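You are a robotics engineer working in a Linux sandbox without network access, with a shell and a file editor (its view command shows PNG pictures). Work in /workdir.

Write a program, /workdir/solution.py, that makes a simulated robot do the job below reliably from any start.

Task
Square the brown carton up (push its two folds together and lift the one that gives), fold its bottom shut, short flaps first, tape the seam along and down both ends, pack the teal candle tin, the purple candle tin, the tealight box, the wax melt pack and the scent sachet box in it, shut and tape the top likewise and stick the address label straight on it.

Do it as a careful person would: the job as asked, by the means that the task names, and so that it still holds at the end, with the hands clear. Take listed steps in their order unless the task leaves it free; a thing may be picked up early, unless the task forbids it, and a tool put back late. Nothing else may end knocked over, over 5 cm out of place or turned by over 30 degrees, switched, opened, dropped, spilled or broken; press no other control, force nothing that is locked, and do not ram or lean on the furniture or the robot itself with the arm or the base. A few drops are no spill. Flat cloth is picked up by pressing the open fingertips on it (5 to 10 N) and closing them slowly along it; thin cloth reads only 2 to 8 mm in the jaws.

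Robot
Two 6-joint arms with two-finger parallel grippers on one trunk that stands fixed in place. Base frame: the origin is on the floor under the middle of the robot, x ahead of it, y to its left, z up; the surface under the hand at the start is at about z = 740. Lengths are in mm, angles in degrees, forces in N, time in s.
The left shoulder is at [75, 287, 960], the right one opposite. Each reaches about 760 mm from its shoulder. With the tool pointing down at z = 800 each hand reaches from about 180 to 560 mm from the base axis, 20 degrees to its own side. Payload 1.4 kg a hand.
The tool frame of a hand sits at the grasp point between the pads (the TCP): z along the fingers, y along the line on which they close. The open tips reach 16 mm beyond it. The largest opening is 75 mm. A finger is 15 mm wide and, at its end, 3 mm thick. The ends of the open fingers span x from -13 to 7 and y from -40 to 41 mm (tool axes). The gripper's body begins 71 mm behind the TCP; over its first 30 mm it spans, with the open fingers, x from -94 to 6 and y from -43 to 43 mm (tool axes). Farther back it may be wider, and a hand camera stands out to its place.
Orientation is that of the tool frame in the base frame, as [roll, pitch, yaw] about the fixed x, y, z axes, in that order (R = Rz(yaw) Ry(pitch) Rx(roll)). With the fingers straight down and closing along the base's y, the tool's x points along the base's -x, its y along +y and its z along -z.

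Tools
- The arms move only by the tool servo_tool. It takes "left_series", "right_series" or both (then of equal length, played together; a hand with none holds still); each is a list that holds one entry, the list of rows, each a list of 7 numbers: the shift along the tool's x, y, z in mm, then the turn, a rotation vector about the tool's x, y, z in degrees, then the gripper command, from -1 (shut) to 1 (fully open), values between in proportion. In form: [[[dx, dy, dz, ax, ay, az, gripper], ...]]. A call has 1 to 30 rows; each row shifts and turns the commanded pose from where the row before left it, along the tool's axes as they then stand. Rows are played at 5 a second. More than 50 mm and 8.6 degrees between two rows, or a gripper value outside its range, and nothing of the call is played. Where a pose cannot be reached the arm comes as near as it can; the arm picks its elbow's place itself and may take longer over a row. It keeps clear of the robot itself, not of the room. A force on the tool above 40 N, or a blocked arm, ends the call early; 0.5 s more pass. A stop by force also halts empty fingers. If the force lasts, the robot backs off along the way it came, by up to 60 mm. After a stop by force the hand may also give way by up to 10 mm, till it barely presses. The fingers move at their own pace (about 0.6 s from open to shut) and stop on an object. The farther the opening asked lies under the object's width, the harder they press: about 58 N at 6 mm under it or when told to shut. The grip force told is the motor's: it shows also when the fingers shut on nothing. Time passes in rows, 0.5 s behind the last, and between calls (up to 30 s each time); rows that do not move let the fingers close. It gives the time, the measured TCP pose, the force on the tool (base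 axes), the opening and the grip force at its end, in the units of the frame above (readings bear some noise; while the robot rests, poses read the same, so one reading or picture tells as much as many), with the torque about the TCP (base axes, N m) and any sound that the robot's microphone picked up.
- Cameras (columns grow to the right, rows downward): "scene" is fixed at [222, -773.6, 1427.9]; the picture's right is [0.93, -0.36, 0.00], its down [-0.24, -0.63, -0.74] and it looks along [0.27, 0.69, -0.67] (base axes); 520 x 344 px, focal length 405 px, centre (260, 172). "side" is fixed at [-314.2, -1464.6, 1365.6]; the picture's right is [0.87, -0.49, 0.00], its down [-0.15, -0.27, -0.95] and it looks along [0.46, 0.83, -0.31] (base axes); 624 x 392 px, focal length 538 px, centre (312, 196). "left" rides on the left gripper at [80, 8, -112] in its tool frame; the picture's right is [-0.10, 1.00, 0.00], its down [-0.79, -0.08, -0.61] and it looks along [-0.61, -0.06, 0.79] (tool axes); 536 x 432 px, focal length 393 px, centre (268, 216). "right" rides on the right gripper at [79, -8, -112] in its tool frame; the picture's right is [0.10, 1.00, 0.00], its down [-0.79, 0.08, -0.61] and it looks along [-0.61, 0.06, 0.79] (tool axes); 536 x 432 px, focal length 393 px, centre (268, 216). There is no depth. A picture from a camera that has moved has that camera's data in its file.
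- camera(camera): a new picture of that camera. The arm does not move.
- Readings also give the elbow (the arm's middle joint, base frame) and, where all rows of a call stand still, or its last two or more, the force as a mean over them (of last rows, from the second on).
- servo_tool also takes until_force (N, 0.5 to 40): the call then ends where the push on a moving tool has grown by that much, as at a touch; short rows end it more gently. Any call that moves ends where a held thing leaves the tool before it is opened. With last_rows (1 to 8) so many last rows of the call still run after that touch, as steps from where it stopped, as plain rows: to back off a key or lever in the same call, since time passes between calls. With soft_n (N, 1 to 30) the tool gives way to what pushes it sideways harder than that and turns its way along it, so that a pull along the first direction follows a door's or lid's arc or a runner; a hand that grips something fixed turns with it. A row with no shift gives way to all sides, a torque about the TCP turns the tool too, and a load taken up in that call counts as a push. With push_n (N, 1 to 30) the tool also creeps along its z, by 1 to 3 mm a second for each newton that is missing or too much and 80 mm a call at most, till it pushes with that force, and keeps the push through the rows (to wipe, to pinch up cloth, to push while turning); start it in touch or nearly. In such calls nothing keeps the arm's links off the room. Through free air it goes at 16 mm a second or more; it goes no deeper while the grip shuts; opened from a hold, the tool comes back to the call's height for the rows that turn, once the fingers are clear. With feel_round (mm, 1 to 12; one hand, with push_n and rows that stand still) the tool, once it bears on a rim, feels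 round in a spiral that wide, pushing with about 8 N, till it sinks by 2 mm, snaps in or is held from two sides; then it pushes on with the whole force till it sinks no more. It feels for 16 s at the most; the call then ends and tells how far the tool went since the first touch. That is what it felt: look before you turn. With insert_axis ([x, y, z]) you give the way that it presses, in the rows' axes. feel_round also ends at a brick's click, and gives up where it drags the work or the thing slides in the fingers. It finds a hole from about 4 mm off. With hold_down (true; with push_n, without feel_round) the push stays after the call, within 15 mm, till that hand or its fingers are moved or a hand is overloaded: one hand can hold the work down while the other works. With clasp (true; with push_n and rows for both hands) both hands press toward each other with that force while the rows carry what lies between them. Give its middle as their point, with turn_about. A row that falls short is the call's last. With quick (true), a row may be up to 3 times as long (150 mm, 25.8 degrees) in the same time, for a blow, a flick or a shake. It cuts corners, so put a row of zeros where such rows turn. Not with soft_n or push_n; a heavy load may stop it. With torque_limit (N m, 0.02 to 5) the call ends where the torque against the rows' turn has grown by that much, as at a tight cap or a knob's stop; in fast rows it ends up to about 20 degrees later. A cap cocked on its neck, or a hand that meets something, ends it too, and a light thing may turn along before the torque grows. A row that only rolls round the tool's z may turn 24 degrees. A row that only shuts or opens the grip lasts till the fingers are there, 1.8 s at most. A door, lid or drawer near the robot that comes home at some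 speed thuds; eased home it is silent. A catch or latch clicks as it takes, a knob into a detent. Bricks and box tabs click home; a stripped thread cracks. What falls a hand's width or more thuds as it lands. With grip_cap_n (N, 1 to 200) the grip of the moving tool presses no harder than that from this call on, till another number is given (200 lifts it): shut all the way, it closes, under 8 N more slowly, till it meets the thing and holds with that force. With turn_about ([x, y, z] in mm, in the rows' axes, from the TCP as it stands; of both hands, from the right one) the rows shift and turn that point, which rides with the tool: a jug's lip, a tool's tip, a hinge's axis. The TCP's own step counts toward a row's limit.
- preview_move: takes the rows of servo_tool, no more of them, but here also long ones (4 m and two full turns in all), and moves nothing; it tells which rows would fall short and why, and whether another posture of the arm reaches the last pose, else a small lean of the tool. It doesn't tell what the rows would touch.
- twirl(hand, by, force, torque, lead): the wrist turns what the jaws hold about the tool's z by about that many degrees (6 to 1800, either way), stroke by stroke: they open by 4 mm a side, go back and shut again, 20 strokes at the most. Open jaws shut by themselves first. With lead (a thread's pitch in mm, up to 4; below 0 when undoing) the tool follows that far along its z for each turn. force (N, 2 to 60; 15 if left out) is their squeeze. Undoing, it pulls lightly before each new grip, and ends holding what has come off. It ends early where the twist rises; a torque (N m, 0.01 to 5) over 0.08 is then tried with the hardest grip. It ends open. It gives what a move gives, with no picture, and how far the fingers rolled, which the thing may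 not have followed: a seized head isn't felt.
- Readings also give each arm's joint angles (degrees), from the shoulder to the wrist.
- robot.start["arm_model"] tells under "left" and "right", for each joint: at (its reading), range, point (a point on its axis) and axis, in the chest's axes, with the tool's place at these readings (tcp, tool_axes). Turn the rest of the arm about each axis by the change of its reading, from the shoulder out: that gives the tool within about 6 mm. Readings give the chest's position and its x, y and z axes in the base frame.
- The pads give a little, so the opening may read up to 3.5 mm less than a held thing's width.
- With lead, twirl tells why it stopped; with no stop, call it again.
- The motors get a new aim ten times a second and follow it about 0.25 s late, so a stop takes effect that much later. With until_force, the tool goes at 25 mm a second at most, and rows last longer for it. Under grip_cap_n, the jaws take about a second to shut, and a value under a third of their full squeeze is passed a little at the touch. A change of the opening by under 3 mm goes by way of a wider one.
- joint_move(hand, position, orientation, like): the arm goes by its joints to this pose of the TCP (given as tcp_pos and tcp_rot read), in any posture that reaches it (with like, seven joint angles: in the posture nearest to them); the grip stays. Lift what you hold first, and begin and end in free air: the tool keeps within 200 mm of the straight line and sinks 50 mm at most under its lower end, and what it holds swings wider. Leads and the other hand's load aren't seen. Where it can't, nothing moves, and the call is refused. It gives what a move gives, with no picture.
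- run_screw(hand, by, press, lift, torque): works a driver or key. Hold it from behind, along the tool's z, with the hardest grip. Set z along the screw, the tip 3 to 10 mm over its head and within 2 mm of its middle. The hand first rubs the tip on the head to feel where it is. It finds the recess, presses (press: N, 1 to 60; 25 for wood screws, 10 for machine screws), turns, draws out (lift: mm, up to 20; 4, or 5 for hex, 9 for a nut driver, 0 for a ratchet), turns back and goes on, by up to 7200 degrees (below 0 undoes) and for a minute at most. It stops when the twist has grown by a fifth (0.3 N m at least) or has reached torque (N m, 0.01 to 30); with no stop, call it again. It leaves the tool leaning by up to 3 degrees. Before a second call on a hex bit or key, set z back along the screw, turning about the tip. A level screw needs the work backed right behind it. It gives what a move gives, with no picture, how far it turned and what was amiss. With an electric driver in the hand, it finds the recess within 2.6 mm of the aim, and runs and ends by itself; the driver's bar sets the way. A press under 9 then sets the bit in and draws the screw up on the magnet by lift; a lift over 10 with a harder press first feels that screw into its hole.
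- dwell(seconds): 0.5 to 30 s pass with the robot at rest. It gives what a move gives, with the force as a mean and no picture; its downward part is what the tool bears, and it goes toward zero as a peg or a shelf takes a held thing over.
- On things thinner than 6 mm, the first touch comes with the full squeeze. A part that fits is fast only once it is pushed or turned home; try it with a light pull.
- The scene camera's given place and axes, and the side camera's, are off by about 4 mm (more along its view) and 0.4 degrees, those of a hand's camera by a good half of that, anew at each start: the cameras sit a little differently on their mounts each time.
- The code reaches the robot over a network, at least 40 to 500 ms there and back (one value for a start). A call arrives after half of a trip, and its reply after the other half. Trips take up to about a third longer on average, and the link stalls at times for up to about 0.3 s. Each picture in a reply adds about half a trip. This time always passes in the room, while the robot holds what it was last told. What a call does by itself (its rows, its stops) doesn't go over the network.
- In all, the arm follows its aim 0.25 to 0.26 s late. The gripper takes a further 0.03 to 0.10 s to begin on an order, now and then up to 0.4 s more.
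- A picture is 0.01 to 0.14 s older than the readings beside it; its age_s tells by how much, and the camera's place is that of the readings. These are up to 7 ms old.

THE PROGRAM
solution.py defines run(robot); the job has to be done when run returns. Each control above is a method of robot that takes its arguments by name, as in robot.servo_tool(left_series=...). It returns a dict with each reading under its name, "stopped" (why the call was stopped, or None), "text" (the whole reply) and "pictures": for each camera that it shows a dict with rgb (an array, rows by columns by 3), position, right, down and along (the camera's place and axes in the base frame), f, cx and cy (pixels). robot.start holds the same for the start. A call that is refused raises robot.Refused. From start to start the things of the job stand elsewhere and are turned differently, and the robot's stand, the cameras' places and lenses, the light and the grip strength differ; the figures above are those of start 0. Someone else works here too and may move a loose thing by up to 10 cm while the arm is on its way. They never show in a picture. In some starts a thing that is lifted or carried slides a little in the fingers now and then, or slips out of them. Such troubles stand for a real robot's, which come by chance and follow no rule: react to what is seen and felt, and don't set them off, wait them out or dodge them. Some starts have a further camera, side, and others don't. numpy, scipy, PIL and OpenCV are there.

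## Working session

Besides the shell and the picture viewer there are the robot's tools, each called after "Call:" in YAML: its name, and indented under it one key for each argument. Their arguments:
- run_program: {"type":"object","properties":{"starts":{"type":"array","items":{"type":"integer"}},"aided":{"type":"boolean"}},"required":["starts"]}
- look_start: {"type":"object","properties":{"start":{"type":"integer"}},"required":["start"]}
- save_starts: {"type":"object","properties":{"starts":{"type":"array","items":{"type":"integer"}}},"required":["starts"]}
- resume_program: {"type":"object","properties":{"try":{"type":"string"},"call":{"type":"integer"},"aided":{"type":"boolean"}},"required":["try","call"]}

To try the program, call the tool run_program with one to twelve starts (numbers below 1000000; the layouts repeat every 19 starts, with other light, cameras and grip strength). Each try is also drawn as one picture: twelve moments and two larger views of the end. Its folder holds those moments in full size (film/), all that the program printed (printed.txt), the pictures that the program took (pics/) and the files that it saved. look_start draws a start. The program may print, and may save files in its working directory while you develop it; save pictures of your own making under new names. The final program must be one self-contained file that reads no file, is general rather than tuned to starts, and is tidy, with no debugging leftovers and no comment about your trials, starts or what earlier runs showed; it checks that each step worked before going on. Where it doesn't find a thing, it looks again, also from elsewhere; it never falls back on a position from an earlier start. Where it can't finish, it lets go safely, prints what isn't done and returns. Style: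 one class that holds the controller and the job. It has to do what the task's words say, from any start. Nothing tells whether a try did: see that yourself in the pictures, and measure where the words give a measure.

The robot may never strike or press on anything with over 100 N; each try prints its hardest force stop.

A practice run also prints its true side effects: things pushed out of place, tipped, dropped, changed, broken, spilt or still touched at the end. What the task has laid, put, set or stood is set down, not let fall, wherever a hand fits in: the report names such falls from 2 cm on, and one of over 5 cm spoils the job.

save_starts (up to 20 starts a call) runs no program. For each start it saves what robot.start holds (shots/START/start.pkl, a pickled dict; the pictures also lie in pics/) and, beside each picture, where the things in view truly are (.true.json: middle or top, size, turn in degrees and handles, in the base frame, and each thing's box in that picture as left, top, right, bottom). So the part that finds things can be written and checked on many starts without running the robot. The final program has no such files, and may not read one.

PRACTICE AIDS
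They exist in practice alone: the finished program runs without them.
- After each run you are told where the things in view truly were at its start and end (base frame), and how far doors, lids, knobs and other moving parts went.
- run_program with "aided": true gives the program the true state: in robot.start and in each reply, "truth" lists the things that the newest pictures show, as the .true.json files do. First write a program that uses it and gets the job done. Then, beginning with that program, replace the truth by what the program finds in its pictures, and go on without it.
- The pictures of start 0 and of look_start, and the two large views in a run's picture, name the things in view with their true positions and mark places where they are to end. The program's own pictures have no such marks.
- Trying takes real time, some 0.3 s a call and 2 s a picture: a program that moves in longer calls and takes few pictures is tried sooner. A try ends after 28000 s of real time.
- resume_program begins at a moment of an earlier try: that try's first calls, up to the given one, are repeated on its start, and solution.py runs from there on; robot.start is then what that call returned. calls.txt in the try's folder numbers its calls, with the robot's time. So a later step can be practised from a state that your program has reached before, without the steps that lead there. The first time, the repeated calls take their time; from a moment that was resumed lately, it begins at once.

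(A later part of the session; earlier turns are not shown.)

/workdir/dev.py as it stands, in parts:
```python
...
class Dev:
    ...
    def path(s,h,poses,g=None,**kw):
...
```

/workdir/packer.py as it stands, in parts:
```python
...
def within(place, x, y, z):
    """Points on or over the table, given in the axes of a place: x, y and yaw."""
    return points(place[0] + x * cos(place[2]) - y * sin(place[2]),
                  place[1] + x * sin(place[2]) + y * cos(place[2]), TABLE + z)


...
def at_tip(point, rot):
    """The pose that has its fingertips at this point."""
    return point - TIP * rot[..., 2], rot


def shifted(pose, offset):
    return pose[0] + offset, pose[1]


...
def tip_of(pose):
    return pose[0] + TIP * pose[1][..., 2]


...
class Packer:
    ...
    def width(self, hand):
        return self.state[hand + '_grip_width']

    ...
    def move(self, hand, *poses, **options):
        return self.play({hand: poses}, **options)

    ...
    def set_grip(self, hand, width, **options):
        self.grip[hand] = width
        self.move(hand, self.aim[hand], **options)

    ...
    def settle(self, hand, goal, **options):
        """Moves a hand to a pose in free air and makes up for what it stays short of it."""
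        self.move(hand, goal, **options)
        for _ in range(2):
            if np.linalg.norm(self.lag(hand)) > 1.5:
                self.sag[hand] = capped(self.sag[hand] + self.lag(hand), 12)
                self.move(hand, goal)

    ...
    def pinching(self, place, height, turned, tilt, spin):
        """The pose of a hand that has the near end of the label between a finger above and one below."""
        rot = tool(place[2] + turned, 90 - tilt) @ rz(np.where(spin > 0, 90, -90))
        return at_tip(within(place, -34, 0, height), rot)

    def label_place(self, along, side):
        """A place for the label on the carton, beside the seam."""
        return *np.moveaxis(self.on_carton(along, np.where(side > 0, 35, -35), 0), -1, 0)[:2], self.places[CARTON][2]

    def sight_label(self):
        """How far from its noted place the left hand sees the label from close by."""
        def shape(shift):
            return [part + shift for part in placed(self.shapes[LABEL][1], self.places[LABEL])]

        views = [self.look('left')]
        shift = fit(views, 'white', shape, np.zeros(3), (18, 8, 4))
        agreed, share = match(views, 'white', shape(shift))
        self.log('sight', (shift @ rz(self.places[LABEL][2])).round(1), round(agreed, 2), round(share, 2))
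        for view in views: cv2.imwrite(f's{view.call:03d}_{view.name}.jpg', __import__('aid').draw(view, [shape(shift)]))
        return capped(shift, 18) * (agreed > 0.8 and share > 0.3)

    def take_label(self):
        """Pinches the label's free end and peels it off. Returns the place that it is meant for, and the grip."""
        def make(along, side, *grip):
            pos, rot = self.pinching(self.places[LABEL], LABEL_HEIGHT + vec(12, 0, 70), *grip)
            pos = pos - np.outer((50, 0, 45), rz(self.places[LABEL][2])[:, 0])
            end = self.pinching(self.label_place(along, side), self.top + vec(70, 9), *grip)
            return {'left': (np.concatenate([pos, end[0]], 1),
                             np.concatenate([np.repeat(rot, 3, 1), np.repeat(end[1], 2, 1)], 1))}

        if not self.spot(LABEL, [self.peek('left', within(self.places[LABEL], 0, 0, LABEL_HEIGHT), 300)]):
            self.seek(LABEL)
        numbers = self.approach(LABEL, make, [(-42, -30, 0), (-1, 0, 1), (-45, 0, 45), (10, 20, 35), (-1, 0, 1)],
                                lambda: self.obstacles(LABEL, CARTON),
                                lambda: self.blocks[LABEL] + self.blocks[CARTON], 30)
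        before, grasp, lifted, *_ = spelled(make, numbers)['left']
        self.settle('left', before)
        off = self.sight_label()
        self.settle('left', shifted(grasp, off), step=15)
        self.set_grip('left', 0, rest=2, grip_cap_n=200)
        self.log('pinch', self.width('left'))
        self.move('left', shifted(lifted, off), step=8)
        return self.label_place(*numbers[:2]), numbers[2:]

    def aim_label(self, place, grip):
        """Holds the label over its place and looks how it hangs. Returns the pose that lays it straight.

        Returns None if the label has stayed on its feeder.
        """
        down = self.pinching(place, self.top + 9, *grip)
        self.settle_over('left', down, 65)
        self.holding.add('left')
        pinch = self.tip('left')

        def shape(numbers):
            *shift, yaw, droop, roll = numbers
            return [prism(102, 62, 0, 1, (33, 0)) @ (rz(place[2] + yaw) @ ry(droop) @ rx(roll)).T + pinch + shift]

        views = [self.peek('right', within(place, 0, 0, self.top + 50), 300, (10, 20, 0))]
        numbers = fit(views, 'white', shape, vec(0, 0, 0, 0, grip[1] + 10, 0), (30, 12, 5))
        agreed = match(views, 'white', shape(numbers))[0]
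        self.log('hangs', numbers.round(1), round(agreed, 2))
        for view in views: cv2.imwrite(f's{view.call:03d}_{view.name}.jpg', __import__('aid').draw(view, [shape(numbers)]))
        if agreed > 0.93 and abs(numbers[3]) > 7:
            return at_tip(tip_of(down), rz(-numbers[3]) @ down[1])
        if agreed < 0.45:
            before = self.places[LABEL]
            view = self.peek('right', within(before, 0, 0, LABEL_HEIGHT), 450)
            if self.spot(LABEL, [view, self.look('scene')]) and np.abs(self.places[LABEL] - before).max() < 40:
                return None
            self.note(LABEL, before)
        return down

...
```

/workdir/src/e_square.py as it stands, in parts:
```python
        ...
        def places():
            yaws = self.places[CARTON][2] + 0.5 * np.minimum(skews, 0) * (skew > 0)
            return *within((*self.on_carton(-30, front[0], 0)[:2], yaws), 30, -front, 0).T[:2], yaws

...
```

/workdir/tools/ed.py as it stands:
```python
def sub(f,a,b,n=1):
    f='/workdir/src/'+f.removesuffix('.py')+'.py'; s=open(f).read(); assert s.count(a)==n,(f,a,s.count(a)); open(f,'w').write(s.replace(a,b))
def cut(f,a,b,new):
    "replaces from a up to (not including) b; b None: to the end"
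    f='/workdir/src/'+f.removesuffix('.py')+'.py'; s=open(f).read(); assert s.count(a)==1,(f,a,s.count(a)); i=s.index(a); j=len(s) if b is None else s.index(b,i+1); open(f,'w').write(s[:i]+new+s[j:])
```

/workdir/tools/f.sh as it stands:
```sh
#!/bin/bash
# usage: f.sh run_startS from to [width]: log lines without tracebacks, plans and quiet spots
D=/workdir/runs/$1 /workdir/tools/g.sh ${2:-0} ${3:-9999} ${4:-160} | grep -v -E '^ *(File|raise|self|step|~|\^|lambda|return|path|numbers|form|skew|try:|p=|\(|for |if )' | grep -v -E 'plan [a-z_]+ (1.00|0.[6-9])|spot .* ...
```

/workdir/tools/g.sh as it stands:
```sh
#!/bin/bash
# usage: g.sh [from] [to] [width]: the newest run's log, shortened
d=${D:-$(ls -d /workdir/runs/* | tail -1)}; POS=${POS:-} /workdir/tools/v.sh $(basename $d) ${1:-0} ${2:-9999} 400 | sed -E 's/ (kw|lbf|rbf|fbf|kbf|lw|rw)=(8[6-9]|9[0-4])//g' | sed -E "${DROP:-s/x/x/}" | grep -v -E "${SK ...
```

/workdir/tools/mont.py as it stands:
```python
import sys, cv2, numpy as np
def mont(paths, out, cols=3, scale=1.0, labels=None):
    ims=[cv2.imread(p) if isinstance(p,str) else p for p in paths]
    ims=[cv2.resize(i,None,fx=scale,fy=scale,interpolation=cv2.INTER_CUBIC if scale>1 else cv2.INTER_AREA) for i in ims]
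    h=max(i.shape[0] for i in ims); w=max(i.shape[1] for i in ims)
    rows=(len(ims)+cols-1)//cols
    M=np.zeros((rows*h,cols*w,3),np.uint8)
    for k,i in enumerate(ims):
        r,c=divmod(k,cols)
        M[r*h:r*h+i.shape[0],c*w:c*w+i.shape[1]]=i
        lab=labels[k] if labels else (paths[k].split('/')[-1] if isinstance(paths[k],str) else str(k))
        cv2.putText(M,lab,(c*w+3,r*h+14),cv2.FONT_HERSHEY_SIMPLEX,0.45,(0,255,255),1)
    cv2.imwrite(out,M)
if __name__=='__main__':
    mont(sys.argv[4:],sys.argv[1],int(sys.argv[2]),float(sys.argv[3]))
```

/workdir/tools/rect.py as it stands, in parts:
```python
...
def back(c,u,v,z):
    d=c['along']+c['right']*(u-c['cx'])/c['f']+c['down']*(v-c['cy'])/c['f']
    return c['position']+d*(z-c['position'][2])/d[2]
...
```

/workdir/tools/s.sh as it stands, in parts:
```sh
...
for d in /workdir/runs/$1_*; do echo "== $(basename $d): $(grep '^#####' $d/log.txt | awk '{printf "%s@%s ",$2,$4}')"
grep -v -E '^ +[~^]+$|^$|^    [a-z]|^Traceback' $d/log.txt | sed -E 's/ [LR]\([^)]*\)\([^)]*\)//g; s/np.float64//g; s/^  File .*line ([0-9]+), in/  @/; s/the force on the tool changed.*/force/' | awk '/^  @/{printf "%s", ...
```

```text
truly, at the start (base frame, mm): brown carton middle [405.0, -320.0, 742.0], turned -59.0 degrees; candle tin middle [467.0, -19.0, 759.0], turned 65.0 degrees; brown carton inside top [367.0, -343.0, 818.0], turned -59.0 degrees; candle tin middle [298.0, -95.0, 759.0], turned 75.0 degrees; tealight box middle [369.0, 125.0, 758.0], turned 148.0 degrees; wax melt pack middle [336.0, 30.0, 752.0], turned 4.0 degrees; scent sachet box middle [562.0, -214.0, 751.0], turned -70.0 degrees; address label middle [566.0, -66.0, 815.0], turned -80.0 degrees; brown carton front bottom flap middle [329.0,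 -365.0, 742.0], turned to 0.0 degrees (shut 90.0, open 0.0); brown carton left bottom flap middle [317.0, -338.0, 748.0], turned to 0.0 degrees (shut 90.0, open 0.0); brown carton back bottom flap middle [406.0, -494.0, 751.0], turned to 0.0 degrees (shut 90.0, open 0.0); brown carton left wall middle [389.0, -294.0, 748.0], turned to 2.0 degrees (shut 90.0, open 0.0); brown carton right bottom flap middle [425.0, -518.0, 744.0], turned to -0.0 degrees (shut 90.0, open 0.0); brown carton back wall middle [482.0, -448.0, 751.0], turned to 178.0 degrees (shut 90.0, open 0.0); brown carton left top flap middle [462.0, -250.0, 748.0], turned to 0.0 degrees (shut 90.0, open 0.0); brown carton front top flap middle [481.0, -274.0, 742.0], turned to 0.0 degrees (shut 90.0, open 0.0)
truly, at the end (base frame, mm): brown carton middle [405.0, -320.0, 742.0], turned -59.0 degrees; candle tin middle [467.0, -19.0, 759.0], turned 65.0 degrees; brown carton inside top [367.0, -343.0, 818.0], turned -59.0 degrees; candle tin middle [298.0, -95.0, 759.0], turned 75.0 degrees; tealight box middle [369.0, 125.0, 758.0], turned 148.0 degrees; wax melt pack middle [336.0, 30.0, 752.0], turned 4.0 degrees; scent sachet box middle [562.0, -214.0, 751.0], turned -70.0 degrees; address label middle [517.0, -75.0, 866.0], turned -81.0 degrees; label feeder middle [598.0, -60.0, 777.0], turned -80.0 degrees; brown carton left top flap middle [462.0, -250.0, 748.0], turned to 0.0 degrees (shut 90.0, open 0.0); brown carton front top flap middle [481.0, -274.0, 742.0], turned to 0.0 degrees (shut 90.0, open 0.0); brown carton left wall middle [389.0, -294.0, 748.0], turned to 2.0 degrees (shut 90.0, open 0.0); brown carton left bottom flap middle [317.0, -338.0, 748.0], turned to 0.0 degrees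 (shut 90.0, open 0.0); brown carton front bottom flap middle [329.0, -365.0, 742.0], turned to 0.0 degrees (shut 90.0, open 0.0); brown carton back top flap middle [558.0, -402.0, 751.0], turned to 0.0 degrees (shut 90.0, open 0.0); brown carton back bottom flap middle [406.0, -494.0, 751.0], turned to 0.0 degrees (shut 90.0, open 0.0)
truly, parts that move: brown carton front bottom flap turns from 90 (shut) to 0 (open) degrees: 0 at the start, 0 to 0 on the way, 0 at the end; brown carton left bottom flap turns from 90 (shut) to 0 (open) degrees: 0 at the start, 0 to 0 on the way, 0 at the end; brown carton back bottom flap turns from 90 (shut) to 0 (open) degrees: 0 at the start, 0 to 0 on the way, 0 at the end; brown carton left wall turns from 90 (shut) to 0 (open) degrees: 2 at the start, 2 to 2 on the way, 2 at the end; brown carton right bottom flap turns from 90 (shut) to 0 (open) degrees: -0 at the start, -0 to -0 on the way, -0 at the end; brown carton back wall turns from 90 (shut) to 0 (open) degrees: 178 at the start, 178 to 178 on the way, 178 at the end; brown carton left top flap turns from 90 (shut) to 0 (open) degrees: 0 at the start, 0 to 0 on the way, 0 at the end; brown carton front top flap turns from 90 (shut) to 0 (open) degrees: 0 at the start, 0 to 0 on the way, 0 at the end

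start 35: the program ran to its end; ended at 104 s after 46 calls; force stops 0; side effects: pk label is still touched; picture: runs/105_start35/film.png
truly, at the start (base frame, mm): brown carton middle [491.0, -235.0, 742.0], turned -99.0 degrees; candle tin middle [580.0, -56.0, 759.0], turned -10.0 degrees; brown carton inside top [447.0, -228.0, 818.0], turned -99.0 degrees; candle tin middle [412.0, 159.0, 759.0], turned 167.0 degrees; tealight box middle [465.0, 17.0, 758.0], turned -87.0 degrees; wax melt pack middle [639.0, 165.0, 752.0], turned 175.0 degrees; scent sachet box middle [605.0, 58.0, 751.0], turned 131.0 degrees; address label middle [705.0, -1.0, 815.0], turned -113.0 degrees; brown carton left bottom flap middle [412.0, -192.0, 748.0], turned to 0.0 degrees (shut 90.0, open 0.0); brown carton front bottom flap middle [404.0, -221.0, 742.0], turned to 0.0 degrees (shut 90.0, open 0.0); brown carton back bottom flap middle [380.0, -369.0, 751.0], turned to 0.0 degrees (shut 90.0, open 0.0); brown carton left wall middle [496.0, -205.0, 748.0], turned to 2.0 degrees (shut 90.0, open 0.0); brown carton right bottom flap middle [379.0, -399.0, 744.0], turned to -0.0 degrees (shut 90.0, open 0.0); brown carton back wall middle [468.0, -383.0, 751.0], turned to 178.0 degrees (shut 90.0, open 0.0); brown carton right wall middle [463.0, -413.0, 744.0], turned to 2.0 degrees (shut 90.0, open 0.0); brown carton left top flap middle [580.0, -218.0, 748.0], turned to 0.0 degrees (shut 90.0, open 0.0)
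truly, at the end (base frame, mm): candle tin middle [580.0, -56.0, 759.0], turned -10.0 degrees; brown carton inside top [447.0, -228.0, 818.0], turned -99.0 degrees; candle tin middle [412.0, 159.0, 759.0], turned 167.0 degrees; tealight box middle [465.0, 17.0, 758.0], turned -87.0 degrees; wax melt pack middle [639.0, 165.0, 752.0], turned 175.0 degrees; scent sachet box middle [605.0, 58.0, 751.0], turned 131.0 degrees; address label middle [658.0, 17.0, 863.0], turned -113.0 degrees; label feeder middle [735.0, -14.0, 777.0], turned -113.0 degrees; brown carton left top flap middle [580.0, -218.0, 748.0], turned to 0.0 degrees (shut 90.0, open 0.0); brown carton left wall middle [496.0, -205.0, 748.0], turned to 2.0 degrees (shut 90.0, open 0.0); brown carton front top flap middle [579.0, -249.0, 742.0], turned to 0.0 degrees (shut 90.0, open 0.0); wooden lid middle [938.0, 120.0, 819.0], turned -96.0 degrees; brown carton left bottom flap middle [412.0, -192.0, 748.0], turned to 0.0 degrees (shut 90.0, open 0.0); candle middle [938.0, 120.0, 780.0], turned -96.0 degrees; brown carton front bottom flap middle [404.0, -221.0, 742.0], turned to 0.0 degrees (shut 90.0, open 0.0); wooden lid middle [963.0, 215.0, 819.0], turned -82.0 degrees
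truly, parts that move: brown carton left bottom flap turns from 90 (shut) to 0 (open) degrees: 0 at the start, 0 to 0 on the way, 0 at the end; brown carton front bottom flap turns from 90 (shut) to 0 (open) degrees: 0 at the start, 0 to 0 on the way, 0 at the end; brown carton back bottom flap turns from 90 (shut) to 0 (open) degrees: 0 at the start, 0 to 0 on the way, 0 at the end; brown carton left wall turns from 90 (shut) to 0 (open) degrees: 2 at the start, 2 to 2 on the way, 2 at the end; brown carton right bottom flap turns from 90 (shut) to 0 (open) degrees: -0 at the start, -0 to -0 on the way, -0 at the end; brown carton back wall turns from 90 (shut) to 0 (open) degrees: 178 at the start, 178 to 178 on the way, 178 at the end; brown carton right wall turns from 90 (shut) to 0 (open) degrees: 2 at the start, 2 to 2 on the way, 2 at the end; brown carton left top flap turns from 90 (shut) to 0 (open) degrees: 0 at the start, 0 to 0 on the way, 0 at the end

start 37: the program ran to its end; ended at 532 s after 286 calls; force stops 0; side effects: none; picture: runs/105_start37/film.png
truly, at the start (base frame, mm): brown carton middle [392.0, -186.0, 742.0], turned -78.0 degrees; candle tin middle [363.0, 43.0, 759.0], turned -120.0 degrees; brown carton inside top [348.0, -195.0, 818.0], turned -78.0 degrees; candle tin middle [592.0, -39.0, 759.0], turned -5.0 degrees; tealight box middle [266.0, 140.0, 758.0], turned 94.0 degrees; wax melt pack middle [308.0, 250.0, 752.0], turned 126.0 degrees; scent sachet box middle [411.0, 284.0, 751.0], turned 141.0 degrees; address label middle [475.0, 99.0, 815.0], turned -108.0 degrees; brown carton left bottom flap middle [303.0, -174.0, 748.0], turned to 0.0 degrees (shut 90.0, open 0.0); label feeder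 middle [506.0, 89.0, 777.0], turned -108.0 degrees; brown carton front bottom flap middle [305.0, -205.0, 742.0], turned to 0.0 degrees (shut 90.0, open 0.0); brown carton left wall middle [386.0, -156.0, 748.0], turned to 2.0 degrees (shut 90.0, open 0.0); brown carton back bottom flap middle [337.0, -351.0, 751.0], turned to 0.0 degrees (shut 90.0, open 0.0); brown carton left top flap middle [469.0, -138.0, 748.0], turned to 0.0 degrees (shut 90.0, open 0.0); brown carton front top flap middle [479.0, -167.0, 742.0], turned to 0.0 degrees (shut 90.0, open 0.0); brown carton back wall middle [424.0, -332.0, 751.0], turned to 178.0 degrees (shut 90.0, open 0.0)
truly, at the end (base frame, mm): brown carton middle [355.0, -204.0, 866.0], turned -49.0 degrees; candle tin middle [278.0, 43.0, 759.0], turned 178.0 degrees; brown carton inside top [413.0, -153.0, 911.0], turned -49.0 degrees; candle tin middle [578.0, -227.0, 759.0], turned -36.0 degrees; tealight box middle [266.0, 140.0, 758.0], turned 94.0 degrees; wax melt pack middle [308.0, 250.0, 752.0], turned 126.0 degrees; scent sachet box middle [411.0, 284.0, 751.0], turned 141.0 degrees; address label middle [475.0, 99.0, 815.0], turned -108.0 degrees; brown carton back bottom flap middle [452.0, -128.0, 940.0], turned to 52.8 degrees (shut 90.0, open 0.0); brown carton front bottom flap middle [377.0, -184.0, 942.0], turned to 50.2 degrees (shut 90.0, open 0.0); brown carton left bottom flap middle [369.0, -105.0, 909.0], turned to 96.1 degrees (shut 90.0, open 0.0); brown carton back wall middle [475.0, -108.0, 866.0], turned to 92.6 degrees (shut 90.0, open 0.0); brown carton right bottom flap middle [461.0, -207.0, 908.0], turned to 97.7 degrees (shut 90.0, open 0.0); brown carton left wall middle [345.0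, -75.0, 866.0], turned to 87.4 degrees (shut 90.0, open 0.0); brown carton right wall middle [485.0, -236.0, 866.0], turned to 87.4 degrees (shut 90.0, open 0.0); brown carton back top flap middle [474.0, -109.0, 778.0], turned to 1.4 degrees (shut 90.0, open 0.0)
truly, parts that move: brown carton left bottom flap turns from 90 (shut) to 0 (open) degrees: 0 at the start, 0 to 158.2 on the way, 96.1 at the end; brown carton front bottom flap turns from 90 (shut) to 0 (open) degrees: 0 at the start, 0 to 86.5 on the way, 50.2 at the end; brown carton left wall turns from 90 (shut) to 0 (open) degrees: 2 at the start, 2 to 135 on the way, 87.4 at the end; brown carton back bottom flap turns from 90 (shut) to 0 (open) degrees: 0 at the start, -14.8 to 90.5 on the way, 52.8 at the end; brown carton left top flap turns from 90 (shut) to 0 (open) degrees: 0 at the start, 0 to 5.7 on the way, 1.1 at the end; brown carton front top flap turns from 90 (shut) to 0 (open) degrees: 0 at the start, -0.9 to 3.9 on the way, 1.4 at the end; brown carton back wall turns from 90 (shut) to 0 (open) degrees: 178 at the start, 45 to 178 on the way, 92.6 at the end; brown carton right bottom flap turns from 90 (shut) to 0 (open) degrees: -0 at the start, -0 to 160.8 on the way, 97.7 at the end
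```

```bash
cd /workdir; for s in 26 27 19 25 31 33 35; do echo "== $s"; grep -E 'sight|pinch|lifted|^label|plan take_label|spot label|STOP' runs/105_start$s/log.txt | sed -E 's/ C\(.*//; s/ R\([^)]*\)\([^)]*\)//' | cut -c1-130; done; tools/f.sh 105_start40 140 200 180 | tail -22
```

```text
== 26
37 spot label FAILED
42 spot label (681 -36 24) moved (2 -0 0) 0.94 1.98 err (-10 1 0)
42 plan take_label 1.00 [-25.  -0. -23.  18.  -0.] 0.1s
45 spot label (679 -36 24) moved (-2 1 -0) 0.92 1.00 err (-12 1 0)
49 sight [5.7 3.6 0. ] 1.0 0.55 L(602 -70 827)(-0 -0 -1) kw=178 left(494 -228 748)a0
53 pinch 4.9 L(652 -45 814)(-3 2 0) left(494 -228 748)a0
54 lifted 3.9 L(601 -51 843)(9 -1 -14) A(643 -42 838)y-68t11 kw=178 left(494 -228 748)a0
label [643.0, -42.0, 838.0] -68.0 11 tip (601 -51 843) dist 43.3
== 27
35 spot label (600 87 -26) moved (8 -0 2) 1.00 0.82 err (0 -3 -0)
35 plan take_label 1.00 [-30.   0.   0.  20.   0.] 0.1s
37 spot label (598 87 -28) moved (-2 0 -1) 1.00 0.65 err (-2 -3 -2)
39 sight [-53.7 -14.2  13. ] 0.42 0.87 L(525 127 826)(0 -1 1)
43 pinch 0.0 L(569 103 819)(-2 1 1)
44 lifted 0.0 L(530 125 884)(1 0 -1) A(557 112 868)y-116t29
label [557.0, 112.0, 868.0] -116.0 29 tip (530 125 884) dist 34.2
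== 19
34 spot label (562 68 -2) moved (2 -1 -0) 1.00 0.78 err (-1 0 0)
34 plan take_label 1.00 [-30.   0.   0.  20.   0.] 0.1s
36 spot label (561 68 -2) moved (-1 -1 -0) 0.98 1.00 err (-2 -0 0)
39 sight [-56.9 -12.7  17.9] 0.27 0.82 L(477 70 827)(0 0 -3)
43 pinch 0.1 L(528 69 818)(-2 1 2) A(565 68 821)y-92t0
44 lifted 0.1 L(481 70 884)(2 -0 -2) A(514 71 868)y-93t30
label [514.0, 71.0, 869.0] -93.0 30 tip (481 70 884) dist 35.7
== 25
35 spot label (575 25 18) moved (5 -0 -0) 1.00 0.77 err (0 -3 -0)
35 plan take_label 1.00 [-29.  -0.  -1.  18.   0.] 0.1s
37 spot label (571 24 19) moved (-4 -1 1) 0.96 0.75 err (-4 -4 1)
39 sight [-6.7  4.2  3.3] 1.0 0.68 L(493 -2 826)(-1 3 1)
42 pinch 0.2 L(532 15 823)(-0 0 2)
43 lifted 0.2 L(490 -2 885)(1 -3 -1) A(529 9 865)y-73t28
label [529.0, 9.0, 865.0] -73.0 28 tip (490 -2 885) dist 44.8
== 31
34 spot label (591 109 1) moved (6 -0 0) 1.00 0.80 err (-1 5 1)
34 plan take_label 1.00 [-30.   0.   0.  20.   0.] 0.1s
36 spot label (587 111 1) moved (-4 2 -0) 0.87 1.00 err (-5 7 1)
38 sight [-7.3  4.3  4.2] 0.97 0.62 L(503 111 826)(0 -1 1)
42 pinch 0.1 L(547 115 825)(-2 1 1) A(594 103 821)y-90t0
43 lifted 0.1 L(500 114 889)(3 0 -2) A(542 105 867)y-90t30
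label [542.0, 105.0, 867.0] -90.0 30 tip (500 114 889) dist 48.3
== 33
34 spot label (554 -65 10) moved (2 -0 -1) 0.98 0.93 err (-12 1 0)
34 plan take_label 1.00 [-30.   0.  -3.  19.   0.] 0.1s
36 spot label (554 -65 9) moved (-1 0 -1) 0.98 0.68 err (-12 1 -1)
39 sight [-58.6  21.6  23.6] 0.49 0.75 L(471 -78 827)(-0 0 -1)
42 pinch 0.5 L(521 -72 816)(-0 -0 1) A(567 -66 821)y-80t1
43 lifted 0.5 L(476 -80 879)(1 1 -2) A(517 -75 866)y-81t29
label [517.0, -75.0, 866.0] -81.0 30 tip (476 -80 879) dist 43.3
== 35
35 spot label (710 -1 -22) moved (4 -1 -0) 1.00 1.00 err (5 0 1)
35 plan take_label 1.00 [-30.   0.   0.  20.   0.] 0.2s
37 spot label (706 4 -22) moved (-3 5 -0) 1.00 1.00 err (1 5 1)
40 sight [-63.8 -18.8  22.9] 0.3 0.83 L(628 36 827)(2 -1 -2)
44 pinch 0.1 L(676 15 824)(-2 1 1) A(706 -2 821)y-113t0
45 lifted 0.1 L(633 32 885)(2 -2 -1) A(658 17 863)y-113t30
label [658.0, 17.0, 863.0] -113.0 31 tip (633 32 885) dist 36.7
 STOP 143 stopped in row 9 (right hand): the force on the tool passed its limit at 44 N (the readings are from after the stop); the commanded pose is now the measured one
143 over C(331 -181 742)y-89t0 kw=123 lw=57 rw=57
146 squared C(331 -181 742)y-89t0 kw=135 lw=45 rw=45
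packer.Failed: the carton is not to be found
```

```bash
cd /workdir; python3 tools/mont.py view/a.png 4 0.6 runs/105_start{26,27,19,35}/s*_left.jpg runs/105_start{26,27,19,35}/hand.jpg; for s in 22 41; do echo == $s; sed -n '/##### square/,/##### upend/p' runs/105_start$s/log.txt | grep -v -E '^ *(File|raise|self|step|~|\^|lambda|return)' | sed -E 's/ R\([^)]*\)\([^)]*\)//' | cut -c1-170 | head -48; done
```

```text
== 22
##### square call 142 t 257.0 wall ser:118/709/237s cam:23/0/21s dwe:1/10/3s cpu 17s
142 plan stand_up -0.55 [-25.  49.  35.] 0.8s
    why left slack 12@8 q[ 58.  41.  52.  36.  93. -22.]; solid 104 table ball -35 moment 1; touched 21 0 ball -41 moment 4; gap -9@6
    143 L(90 570 967)lag(0.2 -0.0 -2.5)(0 -1 -2) C(312 -233 742)y-97t0 kw=90 lw=90 rw=90
    144 R(89 -570 964)lag(0.7 -0.0 -0.0)(-0 2 -1) C(312 -233 742)y-97t0 kw=90 rw=90
145 spot carton (313 -235 -98) moved (-0 2 -1) 1.00 0.55 err (1 -2 -1)
145 plan shove 0.85 [30. -4. 18. 21. 41. 38.] 1.5s
    147 L(335 -93 828)lag(-0.9 2.6 -1.1)(-1 2 3) C(312 -233 742)y-97t0 kw=90 lw=90
    148 R(291 -381 828)lag(0.6 1.0 -1.4)(-0 2 0) C(312 -233 742)y-97t0 kw=90 lw=90 rw=90
149 spot carton (314 -234 -98) moved (1 1 1) 0.89 0.58 err (2 -1 -0)
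    150 L(328 -108 753)lag(2.5 -1.0 3.8)(1 -0 -0) R(297 -360 755)lag(-0.5 -0.5 1.6)(-1 0 1) C(312 -233 742)y-97t0 kw=90 lw=90 rw=90
    151 L(328 -112 753)lag(1.9 -1.6 3.2)(-1 1 1) R(298 -353 755)lag(-0.5 -2.1 1.6)(1 -2 -0) C(312 -233 742)y-97t0 kw=90 lw=90 rw=90
    152 L(330 -117 757)lag(-0.8 -1.2 -0.2)(-1 3 2) R(299 -349 756)lag(-0.4 -1.7 1.0)(-1 -0 -1) C(312 -233 742)y-97t0 kw=90 lw=90 rw=90
    153 L(329 -124 756)lag(0.4 -0.1 0.4)(-1 3 1) R(298 -343 756)lag(1.1 -2.4 0.6)(0 -2 -2) C(312 -233 742)y-97t0 kw=90 lw=90 rw=90
    154 L(328 -125 755)lag(0.4 -3.3 1.3)(-1 5 2) R(302 -341 756)lag(-2.8 0.7 0.3)(-0 -3 -0) C(312 -231 742)y-97t0 kw=90 lw=90 rw=90
    155 L(328 -126 753)lag(-0.4 -7.7 3.8)(-1 4 2) R(306 -340 756)lag(-5.7 4.9 0.6)(1 -5 -1) C(312 -231 742)y-97t0 kw=88 lw=92 rw=92
155 met (-3.1 -1.0) L(328 -126 753)(-1 4 2) C(312 -231 742)y-97t0 kw=88 lw=92 rw=92
    156 L(346 -106 760)lag(6.9 -14.0 14.4)(-0 2 0) R(418 -310 766)lag(-7.7 7.6 0.8)(-0 -2 1) C(380 -211 746)y-71t2 kw=82 lw=98 rw=98
    157 L(354 -103 760)lag(9.0 -14.7 11.4)(-1 4 1) R(456 -295 763)lag(-9.0 6.5 0.7)(1 -2 2) C(403 -203 745)y-62t2 kw=81 lw=99 rw=99
157 shoved 3.4 L(354 -103 760)(-1 4 1) C(403 -203 745)y-62t2 kw=81 lw=99 rw=99
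    158 L(336 -64 816)lag(-0.9 -0.6 1.5)(1 -0 -2) R(477 -334 817)lag(-1.7 -1.5 0.5)(-0 1 -0) C(403 -203 742)y-62t0 kw=90 lw=90 rw=90
158 released L(336 -64 816)(1 -0 -2) C(403 -203 742)y-62t0 kw=90 lw=90 rw=90
    159 L(88 570 964)lag(2.4 -0.1 -0.3)(-0 -2 -1) C(403 -203 742)y-62t0 kw=90 rw=90
    160 R(93 -571 966)lag(-2.7 1.2 -2.1)(1 -3 1) C(403 -203 742)y-62t0
161 spot carton (404 -207 -63) moved (-1 -7 0) 0.89 0.75 err ?
    163 L(332 93 1014)lag(-2.9 -3.5 2.8)(2 -1 2) C(403 -203 742)y-62t0 kw=90 lw=90
    165 L(91 568 968)lag(-0.7 1.7 -4.2)(0 1 1) C(403 -203 742)y-62t0
165 inspect (253, 153, 90) [ 406.1 -208.8  -61.6    1. ] [0.2 0.9] C(403 -203 742)y-62t0
165 plan stand_up 1.00 [-11.  56.  38.] 0.2s
165 plan stand_up 1.00 [-13.  56.  36.] 0.2s
    167 L(270 -244 900)lag(2.5 1.3 2.7)(-0 3 2) C(403 -203 742)y-62t0 kw=90 lw=90 rw=90
168 spot carton (404 -207 -62) moved (-2 2 -1) 0.89 0.75 err (1 -3 -0)
    169 L(271 -239 900)lag(-0.7 0.1 3.2)(-0 -4 -2) C(403 -203 742)y-62t0 kw=90 lw=90 rw=90
    170 L(270 -239 904)lag(-0.2 0.9 -0.9)(1 -3 -1) C(403 -203 742)y-62t0 kw=90 lw=90 rw=90
    171 L(325 -252 905)lag(-1.1 0.2 -0.7)(0 -3 -2) C(403 -203 742)y-62t0 kw=90 lw=90 rw=90
    172 L(327 -252 913)lag(-2.5 0.8 -8.9)(0 -1 1) C(401 -203 743)y-62t1 kbf=-14 kw=91 lw=89 rw=89
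172 pinched 2.9 L(327 -252 913)(0 -1 1) C(401 -203 743)y-62t1 kbf=-14 kw=91 lw=89 rw=89
    173 L(476 -165 974)lag(-1.6 -2.8 -0.4)(2 -2 0) C(332 -221 881)y-63t90 kw=91 lw=89 rw=89
    174 L(475 -164 973)lag(-1.0 -3.1 1.3)(1 -0 -0) C(331 -220 880)y-63t90 kw=91 lw=89 rw=89
    175 L(474 -168 976)lag(0.4 0.9 -1.6)(-3 4 -2) C(331 -223 883)y-63t90 kw=91 lw=89 rw=89
    176 L(474 -168 975)lag(-0.2 0.2 -0.8)(-1 1 -1) C(331 -223 882)y-63t90 kw=91 lw=89 rw=89
176 up L(474 -168 975)(-1 1 -1) C(331 -223 882)y-63t90 kw=91 lw=89 rw=89
    177 L(474 -167 964)lag(0.5 -0.8 -0.5)(2 -1 0) C(329 -222 871)y-63t90 kw=91 lw=89 rw=89
177 down L(474 -167 964)(2 -1 0) C(329 -222 871)y-63t90 kw=91 lw=89 rw=89
    178 L(475 -169 966)lag(-0.7 1.8 -3.4)(-1 1 -0) C(327 -219 866)y-64t90 kw=91 lw=89 rw=89
    179 L(449 -115 1005)lag(-0.9 4.1 -0.5)(3 -3 1) C(327 -219 866)y-64t90 kw=91 lw=89 rw=89
184 inspect (153, 177, 0) [ 399.1 -191.1  -62.5    0. ] [0.4 0.7 0.4 0.9 0.1 0.3] C(327 -219 866)y-64t90
##### upend call 184 t 370.9 wall ser:34/397/90s cam:8/0/5s cpu 6s
== 41
##### square call 216 t 335.6 wall ser:188/951/310s cam:26/0/19s dwe:2/20/6s cpu 18s
216 plan stand_up 0.02 [-45.  50.  28.] 0.9s
    why left slack 11@0 q[ 84.  24. 149. -71. 110. -72.]; solid 103 label ball -10 moment 1; touched 21 0 ball -41 moment 5; gap 29@8
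    218 L(87 566 972)lag(3.2 4.4 -8.3)(0 2 1) C(330 -219 742)y-102t0 kw=95 rw=85
    219 R(92 -569 959)lag(-1.6 -1.2 5.3)(-0 3 -2) C(330 -219 742)y-102t0 kw=95 rw=85
220 spot carton (329 -222 -101) moved (2 -9 0) 0.94 0.55 err (1 3 1)
220 plan shove 0.71 [ 28.  -4.  22.  33. -20.  15.] 1.3s
    221 R(302 -367 829)lag(-1.2 1.2 -2.7)(-1 1 1) C(330 -219 742)y-102t0 kw=95 rw=85
    223 L(360 -78 825)lag(-1.6 -0.5 1.2)(1 -0 0) C(330 -219 742)y-102t0 kw=95 lw=85 rw=85
224 spot carton (327 -221 -104) moved (-2 1 -3) 0.96 0.47 err (-1 4 -2)
    225 L(358 -98 756)lag(0.3 -0.4 0.8)(-2 2 1) R(297 -342 758)lag(-1.2 -2.2 -1.5)(-1 -0 1) C(330 -219 742)y-102t0 lw=85 rw=85
    226 L(358 -103 757)lag(-0.7 0.0 -0.2)(-2 3 0) R(298 -337 757)lag(-0.5 -2.4 -0.0)(0 -2 0) C(330 -219 742)y-102t0 lw=85 rw=85
    227 L(356 -109 757)lag(-0.2 0.8 -0.6)(-2 2 1) R(300 -332 757)lag(-1.2 -2.4 -0.2)(2 -1 -2) C(330 -219 742)y-102t0 lw=85 rw=85
    228 L(355 -114 757)lag(-0.4 1.1 -0.5)(-2 1 0) R(300 -327 757)lag(-0.5 -3.1 -0.3)(1 -2 -2) C(330 -219 742)y-102t0 lw=85 rw=85
    229 L(353 -116 755)lag(-0.1 -2.0 1.4)(-0 4 1) R(303 -325 756)lag(-1.6 -0.1 0.6)(1 -2 -0) C(330 -218 742)y-102t0 lw=85 rw=85
    230 L(353 -117 753)lag(-1.2 -6.0 3.6)(-0 5 2) R(304 -324 753)lag(-1.9 4.3 3.6)(0 -4 -0) C(330 -218 742)y-102t0 lw=85 rw=85
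230 met (-1.3 -1.3) L(353 -117 753)(-0 5 2) C(330 -218 742)y-102t0 lw=85 rw=85
    231 L(353 -102 759)lag(6.4 -15.6 14.6)(0 2 -2) R(418 -307 764)lag(-7.6 10.4 3.5)(-1 -2 0) C(386 -204 749)y-72t3 lw=85 rw=85
    232 L(354 -104 759)lag(9.1 -15.7 12.0)(-0 4 -0) R(456 -295 761)lag(-10.2 10.3 3.8)(-1 -2 -0) C(405 -200 748)y-61t2 lw=85 rw=85
232 shoved 3.4 L(354 -104 759)(-0 4 -0) C(405 -200 748)y-61t2 lw=85 rw=85
    233 L(335 -65 814)lag(0.4 -0.2 3.2)(0 -2 -0) R(475 -335 817)lag(-0.0 0.4 0.7)(-0 0 -2) C(404 -199 742)y-61t0 kw=96 lw=84 rw=84
233 released L(335 -65 814)(0 -2 -0) C(404 -199 742)y-61t0 kw=96 lw=84 rw=84
    234 L(87 569 964)lag(2.6 0.6 0.4)(0 -2 -1) C(404 -199 742)y-61t0 kw=96 rw=84
    235 R(90 -573 960)lag(0.3 2.6 4.2)(-1 -0 -1) C(404 -199 742)y-61t0
236 spot carton (411 -197 -62) moved (6 3 1) 0.81 0.80 err ?
    238 L(332 99 1014)lag(-1.5 -1.3 2.3)(2 -1 1) C(404 -199 742)y-61t0 kw=96 lw=84
    240 L(88 569 966)lag(1.5 1.1 -2.0)(1 -3 -2) C(404 -199 742)y-61t0
240 inspect (253, 153, 90) [ 412.6 -199.1  -62.6    1.1] [0.2 0.6 0.2 0.6] C(404 -199 742)y-61t0
240 plan stand_up 1.00 [-21.  50.  31.] 0.2s
240 plan stand_up 1.00 [-16.  51.  35.] 0.2s
    242 L(281 -226 902)lag(-2.5 -2.0 0.5)(-0 0 2) C(404 -199 742)y-61t0 kw=96 lw=84 rw=84
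243 spot carton (411 -196 -62) moved (-2 3 1) 0.87 0.75 err (3 9 -0)
    244 L(278 -229 903)lag(-0.3 1.3 -0.2)(0 2 0) C(404 -199 742)y-61t0 kw=96 lw=84 rw=84
    245 L(332 -238 902)lag(-1.1 0.1 2.1)(-1 1 -2) C(404 -199 742)y-61t0 kw=96 lw=84 rw=84
    246 L(332 -240 907)lag(-1.1 1.4 -2.9)(1 -1 0) C(404 -197 742)y-62t0 kbf=-15 kw=96 lw=84 rw=84
246 pinched 2.7 L(332 -240 907)(1 -1 0) C(404 -197 742)y-62t0 kbf=-15 kw=96 lw=84 rw=84
    247 L(474 -162 971)lag(-1.6 -2.3 1.3)(-4 3 -2) C(337 -223 876)y-62t89 kbf=-3 kw=96 lw=84 rw=84
    248 L(474 -163 972)lag(-1.5 -1.7 0.5)(-3 3 -2) C(337 -224 877)y-63t89 kbf=-3 kw=96 lw=84 rw=84
    249 L(473 -164 972)lag(-0.1 -0.2 0.4)(-2 3 -2) C(337 -225 877)y-62t89 kbf=-3 kw=96 lw=84 rw=84
249 up L(473 -164 972)(-2 3 -2) C(337 -225 877)y-62t89 kbf=-3 kw=96 lw=84 rw=84
    250 L(473 -165 963)lag(-0.2 0.8 -1.2)(2 -2 3) C(334 -222 870)y-62t90 kw=98 lw=82 rw=82
250 down L(473 -165 963)(2 -2 3) C(334 -222 870)y-62t90 kw=98 lw=82 rw=82
    251 L(473 -165 963)lag(-0.3 0.8 -1.2)(-0 0 -0) C(334 -220 866)y-62t90 kw=98 lw=82 rw=82
    252 L(448 -115 1010)lag(0.1 3.2 -0.9)(3 -3 2) C(334 -220 866)y-62t90 kw=98 lw=82 rw=82
258 inspect (153, 177, 0) [ 411.  -197.7  -61.2   12.4] [0.6 0.8 0.2 0.3] C(334 -220 866)y-62t90
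258 plan true_up 0.97 [ -0.  19. -87.  54.  50.] 0.3s
263 spot carton FAILED
269 spot carton (409 -199 -60) moved (-2 -1 1) 0.71 1.37 err ?
```

View /workdir/view/a.png

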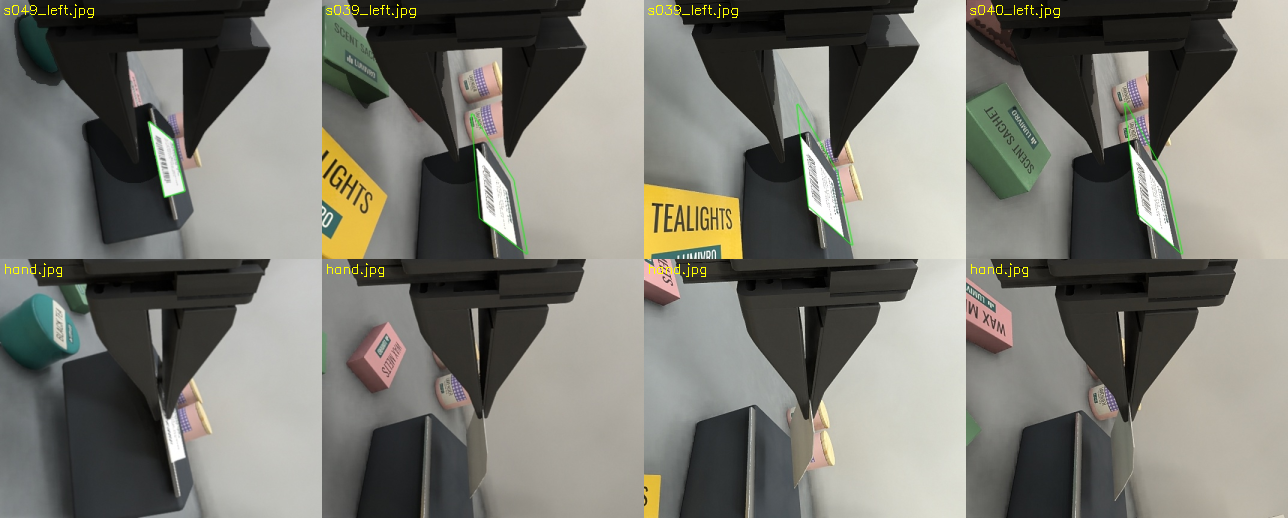

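```bash
cd /workdir; cat > view/e1.py <<'E'
import sys; sys.path.insert(0,'/workdir/tools')
from ed import *
cut('g_label',"    def sight_label(self):","    def take_label(self):","")
cut('g_label',"        off = self.sight_label()","        return self.label_place(*numbers[:2])","""        for back in range(0, 20, 4):
            self.settle('left', shifted(grasp, -back * rz(self.places[LABEL][2])[:, 0]), step=15)
            self.set_grip('left', 0, rest=2, grip_cap_n=200)
            self.log('pinch', self.width('left'))
            if self.width('left') < 1.8:
                break
            self.set_grip('left', 30)
        self.move('left', lifted, step=8)
""")
sub('g_label',"within(place, -34, 0, height)","within(place, -32, 0, height)")
sub('g_label','''        """Pinches the label's free end and peels it off. Returns the place that it is meant for, and the grip."""''','''        """Pinches the label's free end and peels it off. Returns the place that it is meant for, and the grip.

        Jaws that do not shut all the way have the feeder's bar between them as well, and grip anew farther back.
        """''')
sub('g_label',"""        if agreed > 0.93 and abs(numbers[3]) > 7:
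            return at_tip(tip_of(down), rz(-numbers[3]) @ down[1])
""","")
sub('g_label','''"""Holds the label over its place and looks how it hangs. Returns the pose that lays it straight.''','''"""Holds the label over its place and looks whether it hangs from the fingers. Returns the pose that lays it.''')
E
python3 view/e1.py; sed -n '/def squeeze/,/def square(/p' src/e_square.py; grep -n "^OPENING\|^TUBE\|^UPENDED\|^LYING" src/a_*.py; sed -n '/^def carton/,/^def /p' src/a_*.py | head -16; tools/f.sh 105_start40 80 146 170 | tail -12;  grep -h -E "plan opening" runs/10[45]_*/log.txt | awk '{print $4}' | tr '\n' ' '; ls runs/105_start22/pics | head -8
```

```text
    def squeeze(self, left, right, force, down=6.0):
        """Pushes the fingertips toward each other from these poses, the left ones also down on the table."""
        line = tip_of(right) - tip_of(left)
        line *= force / np.linalg.norm(line)
        return self.play({'left': [pushing('left', left, line - down * UP)],
                          'right': [pushing('right', right, -line)]}, step=12)

    def opening(self, place=None, ends=(0, 0)):
        """The maker of the paths that square the carton, and its ranges. ends tells how far its folds are off."""
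        rolls = {'left': np.interp(OPENING, (45, 100, 112), (-38, -45, -58)),
                 'right': np.interp(OPENING, (15, 50, 80, 100, 112), (33, 5, 0, -15, -35))}
        rolls['left'][12:] = -30
        rolls['right'][12:] = -35
        beyond = np.interp(OPENING, (15, 50, 80, 100, 105), (0, 7, 7, 14, 20))
        beyond[12:] = 15
        left = np.array([[-204, 70], [-204, 2]] + [[-186, 3]] * 10 + [[-300, 90]] * 7)
        right = np.stack([29 + 150 * cos(OPENING), 7 + 150 * sin(OPENING)], -1)
        right[:2] = (212, 70), (212, 2)

        def make(*stances):
            flat = self.places[CARTON] if place is None else place
            paths = {}
            for k, (hand, tips) in enumerate((('left', left), ('right', right))):
                rot = rz(flat[2] + 90) @ rx(rolls[hand]) @ tool(*stances[2 * k:2 * k + 2])
                tips = within(flat, tips[:, 0] + ends[k], 0, tips[:, 1])
                paths[hand] = at_tip(tips + (hand == 'right') * beyond[:, None] * rot[..., 2], rot)
            return paths

        return make, [(-12, 0, 12), (-5, 0, 30)] * 2

    def prise(self, stop, fold, hardest, paths):
        """Squeezes the flat carton between these poses, lifts its right fold and leads that up along the paths.

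        Tells whether the carton opened, or None if a fingertip slid off its fold.
        """
        along = rz(self.places[CARTON][2])[:, 0]

        def radius():
            return np.linalg.norm(self.tip('right') - self.tip('left') - 2 * HALF_LONG * along)

        self.move('left', pushing('left', stop, -3 * UP))
        self.settle('right', shifted(fold, 7 * along))
        self.move('right', shifted(fold, -2 * along))
        self.squeeze(stop, fold, 4)
        seated = radius()
        lifted = shifted(fold, 25 * UP)
        rows = [(stop, fold, 7), *((stop, lifted, force) for force in (*range(7, hardest + 1, 3), 12)),
                *zip(paths['left'][2:5], paths['right'][2:5], (13, 11.5, 9))]
        for row in rows:
            self.squeeze(*row)
            if radius() < seated - 24:
                return None
        self.log('prised', round(radius() - seated), round(self.span() - seated - 2 * HALF_LONG))
        if self.span() < seated + 2 * HALF_LONG - 17:
            return True
        self.squeeze(stop, lifted, 6)
        self.squeeze(stop, fold, 3)
        self.play({'left': [shifted(stop, -3 * along)], 'right': [shifted(fold, 7 * along)]}, step=12)
        return False

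    def square(self):
src/a_head.py:52:OPENING = np.array([0, 0, 20, 30, 45, 60, 70, 80, 90, 100, 105, 112, 115, 125, 135, 145, 120, 100, 80.0])
src/a_head.py:54:TUBE, UPENDED, SEALED = (253, 153, 90), (153, 177, 0), (153, 179, 90)
src/a_head.py:55:LYING, UPRIGHT = (180, 153, 90), (153, 104, 0)
def carton(across, top, long, skew):
    """The corners of the squared carton, with its ends skew and the long flaps, or far and near one, folded in."""
    flaps = [prism(2 * HALF_LONG, 0, top, top + FLAP * cos(angle), (0, side * (across / 2 - FLAP * sin(angle))))[1::4]
             for side, angle in zip((1, -1), np.broadcast_to(long, 2))]
    corners = np.vstack([prism(2 * HALF_LONG, across, 0, top), *flaps])
    shear, axis = np.eye(3), 2 if top == TUBE[1] else 1
    shear[axis, [0, axis]] = sin(skew), cos(skew)
    return corners @ shear


def placed(parts, place):
95 dragged 2 True C(330 -210 742)y-93t0
134 prised -5 -30 C(322 -184 742)y-88t0 kw=138 lw=42 rw=42
134 opened True 5.3 C(322 -184 742)y-88t0 kw=138 lw=42 rw=42
 STOP 143 stopped in row 9 (right hand): the force on the tool passed its limit at 44 N (the readings are from after the stop); the commanded pose is now the measured one
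143 over C(331 -181 742)y-89t0 kw=123 lw=57 rw=57
146 squared C(331 -181 742)y-89t0 kw=135 lw=45 rw=45
1.00 1.00 1.00 1.00 1.00 1.00 -0.13 0.12 1.00 0.96 0.99 1.00 1.00 0.75 1.00 0.81 0.97 0.92 1.00 1.00 0.35 0.33 0.33 0.62 0.70 0.79 0.27 0.20 000_left.json
000_left.png
000_right.json
000_right.png
000_scene.json
000_scene.png
000_side.json
000_side.png
```

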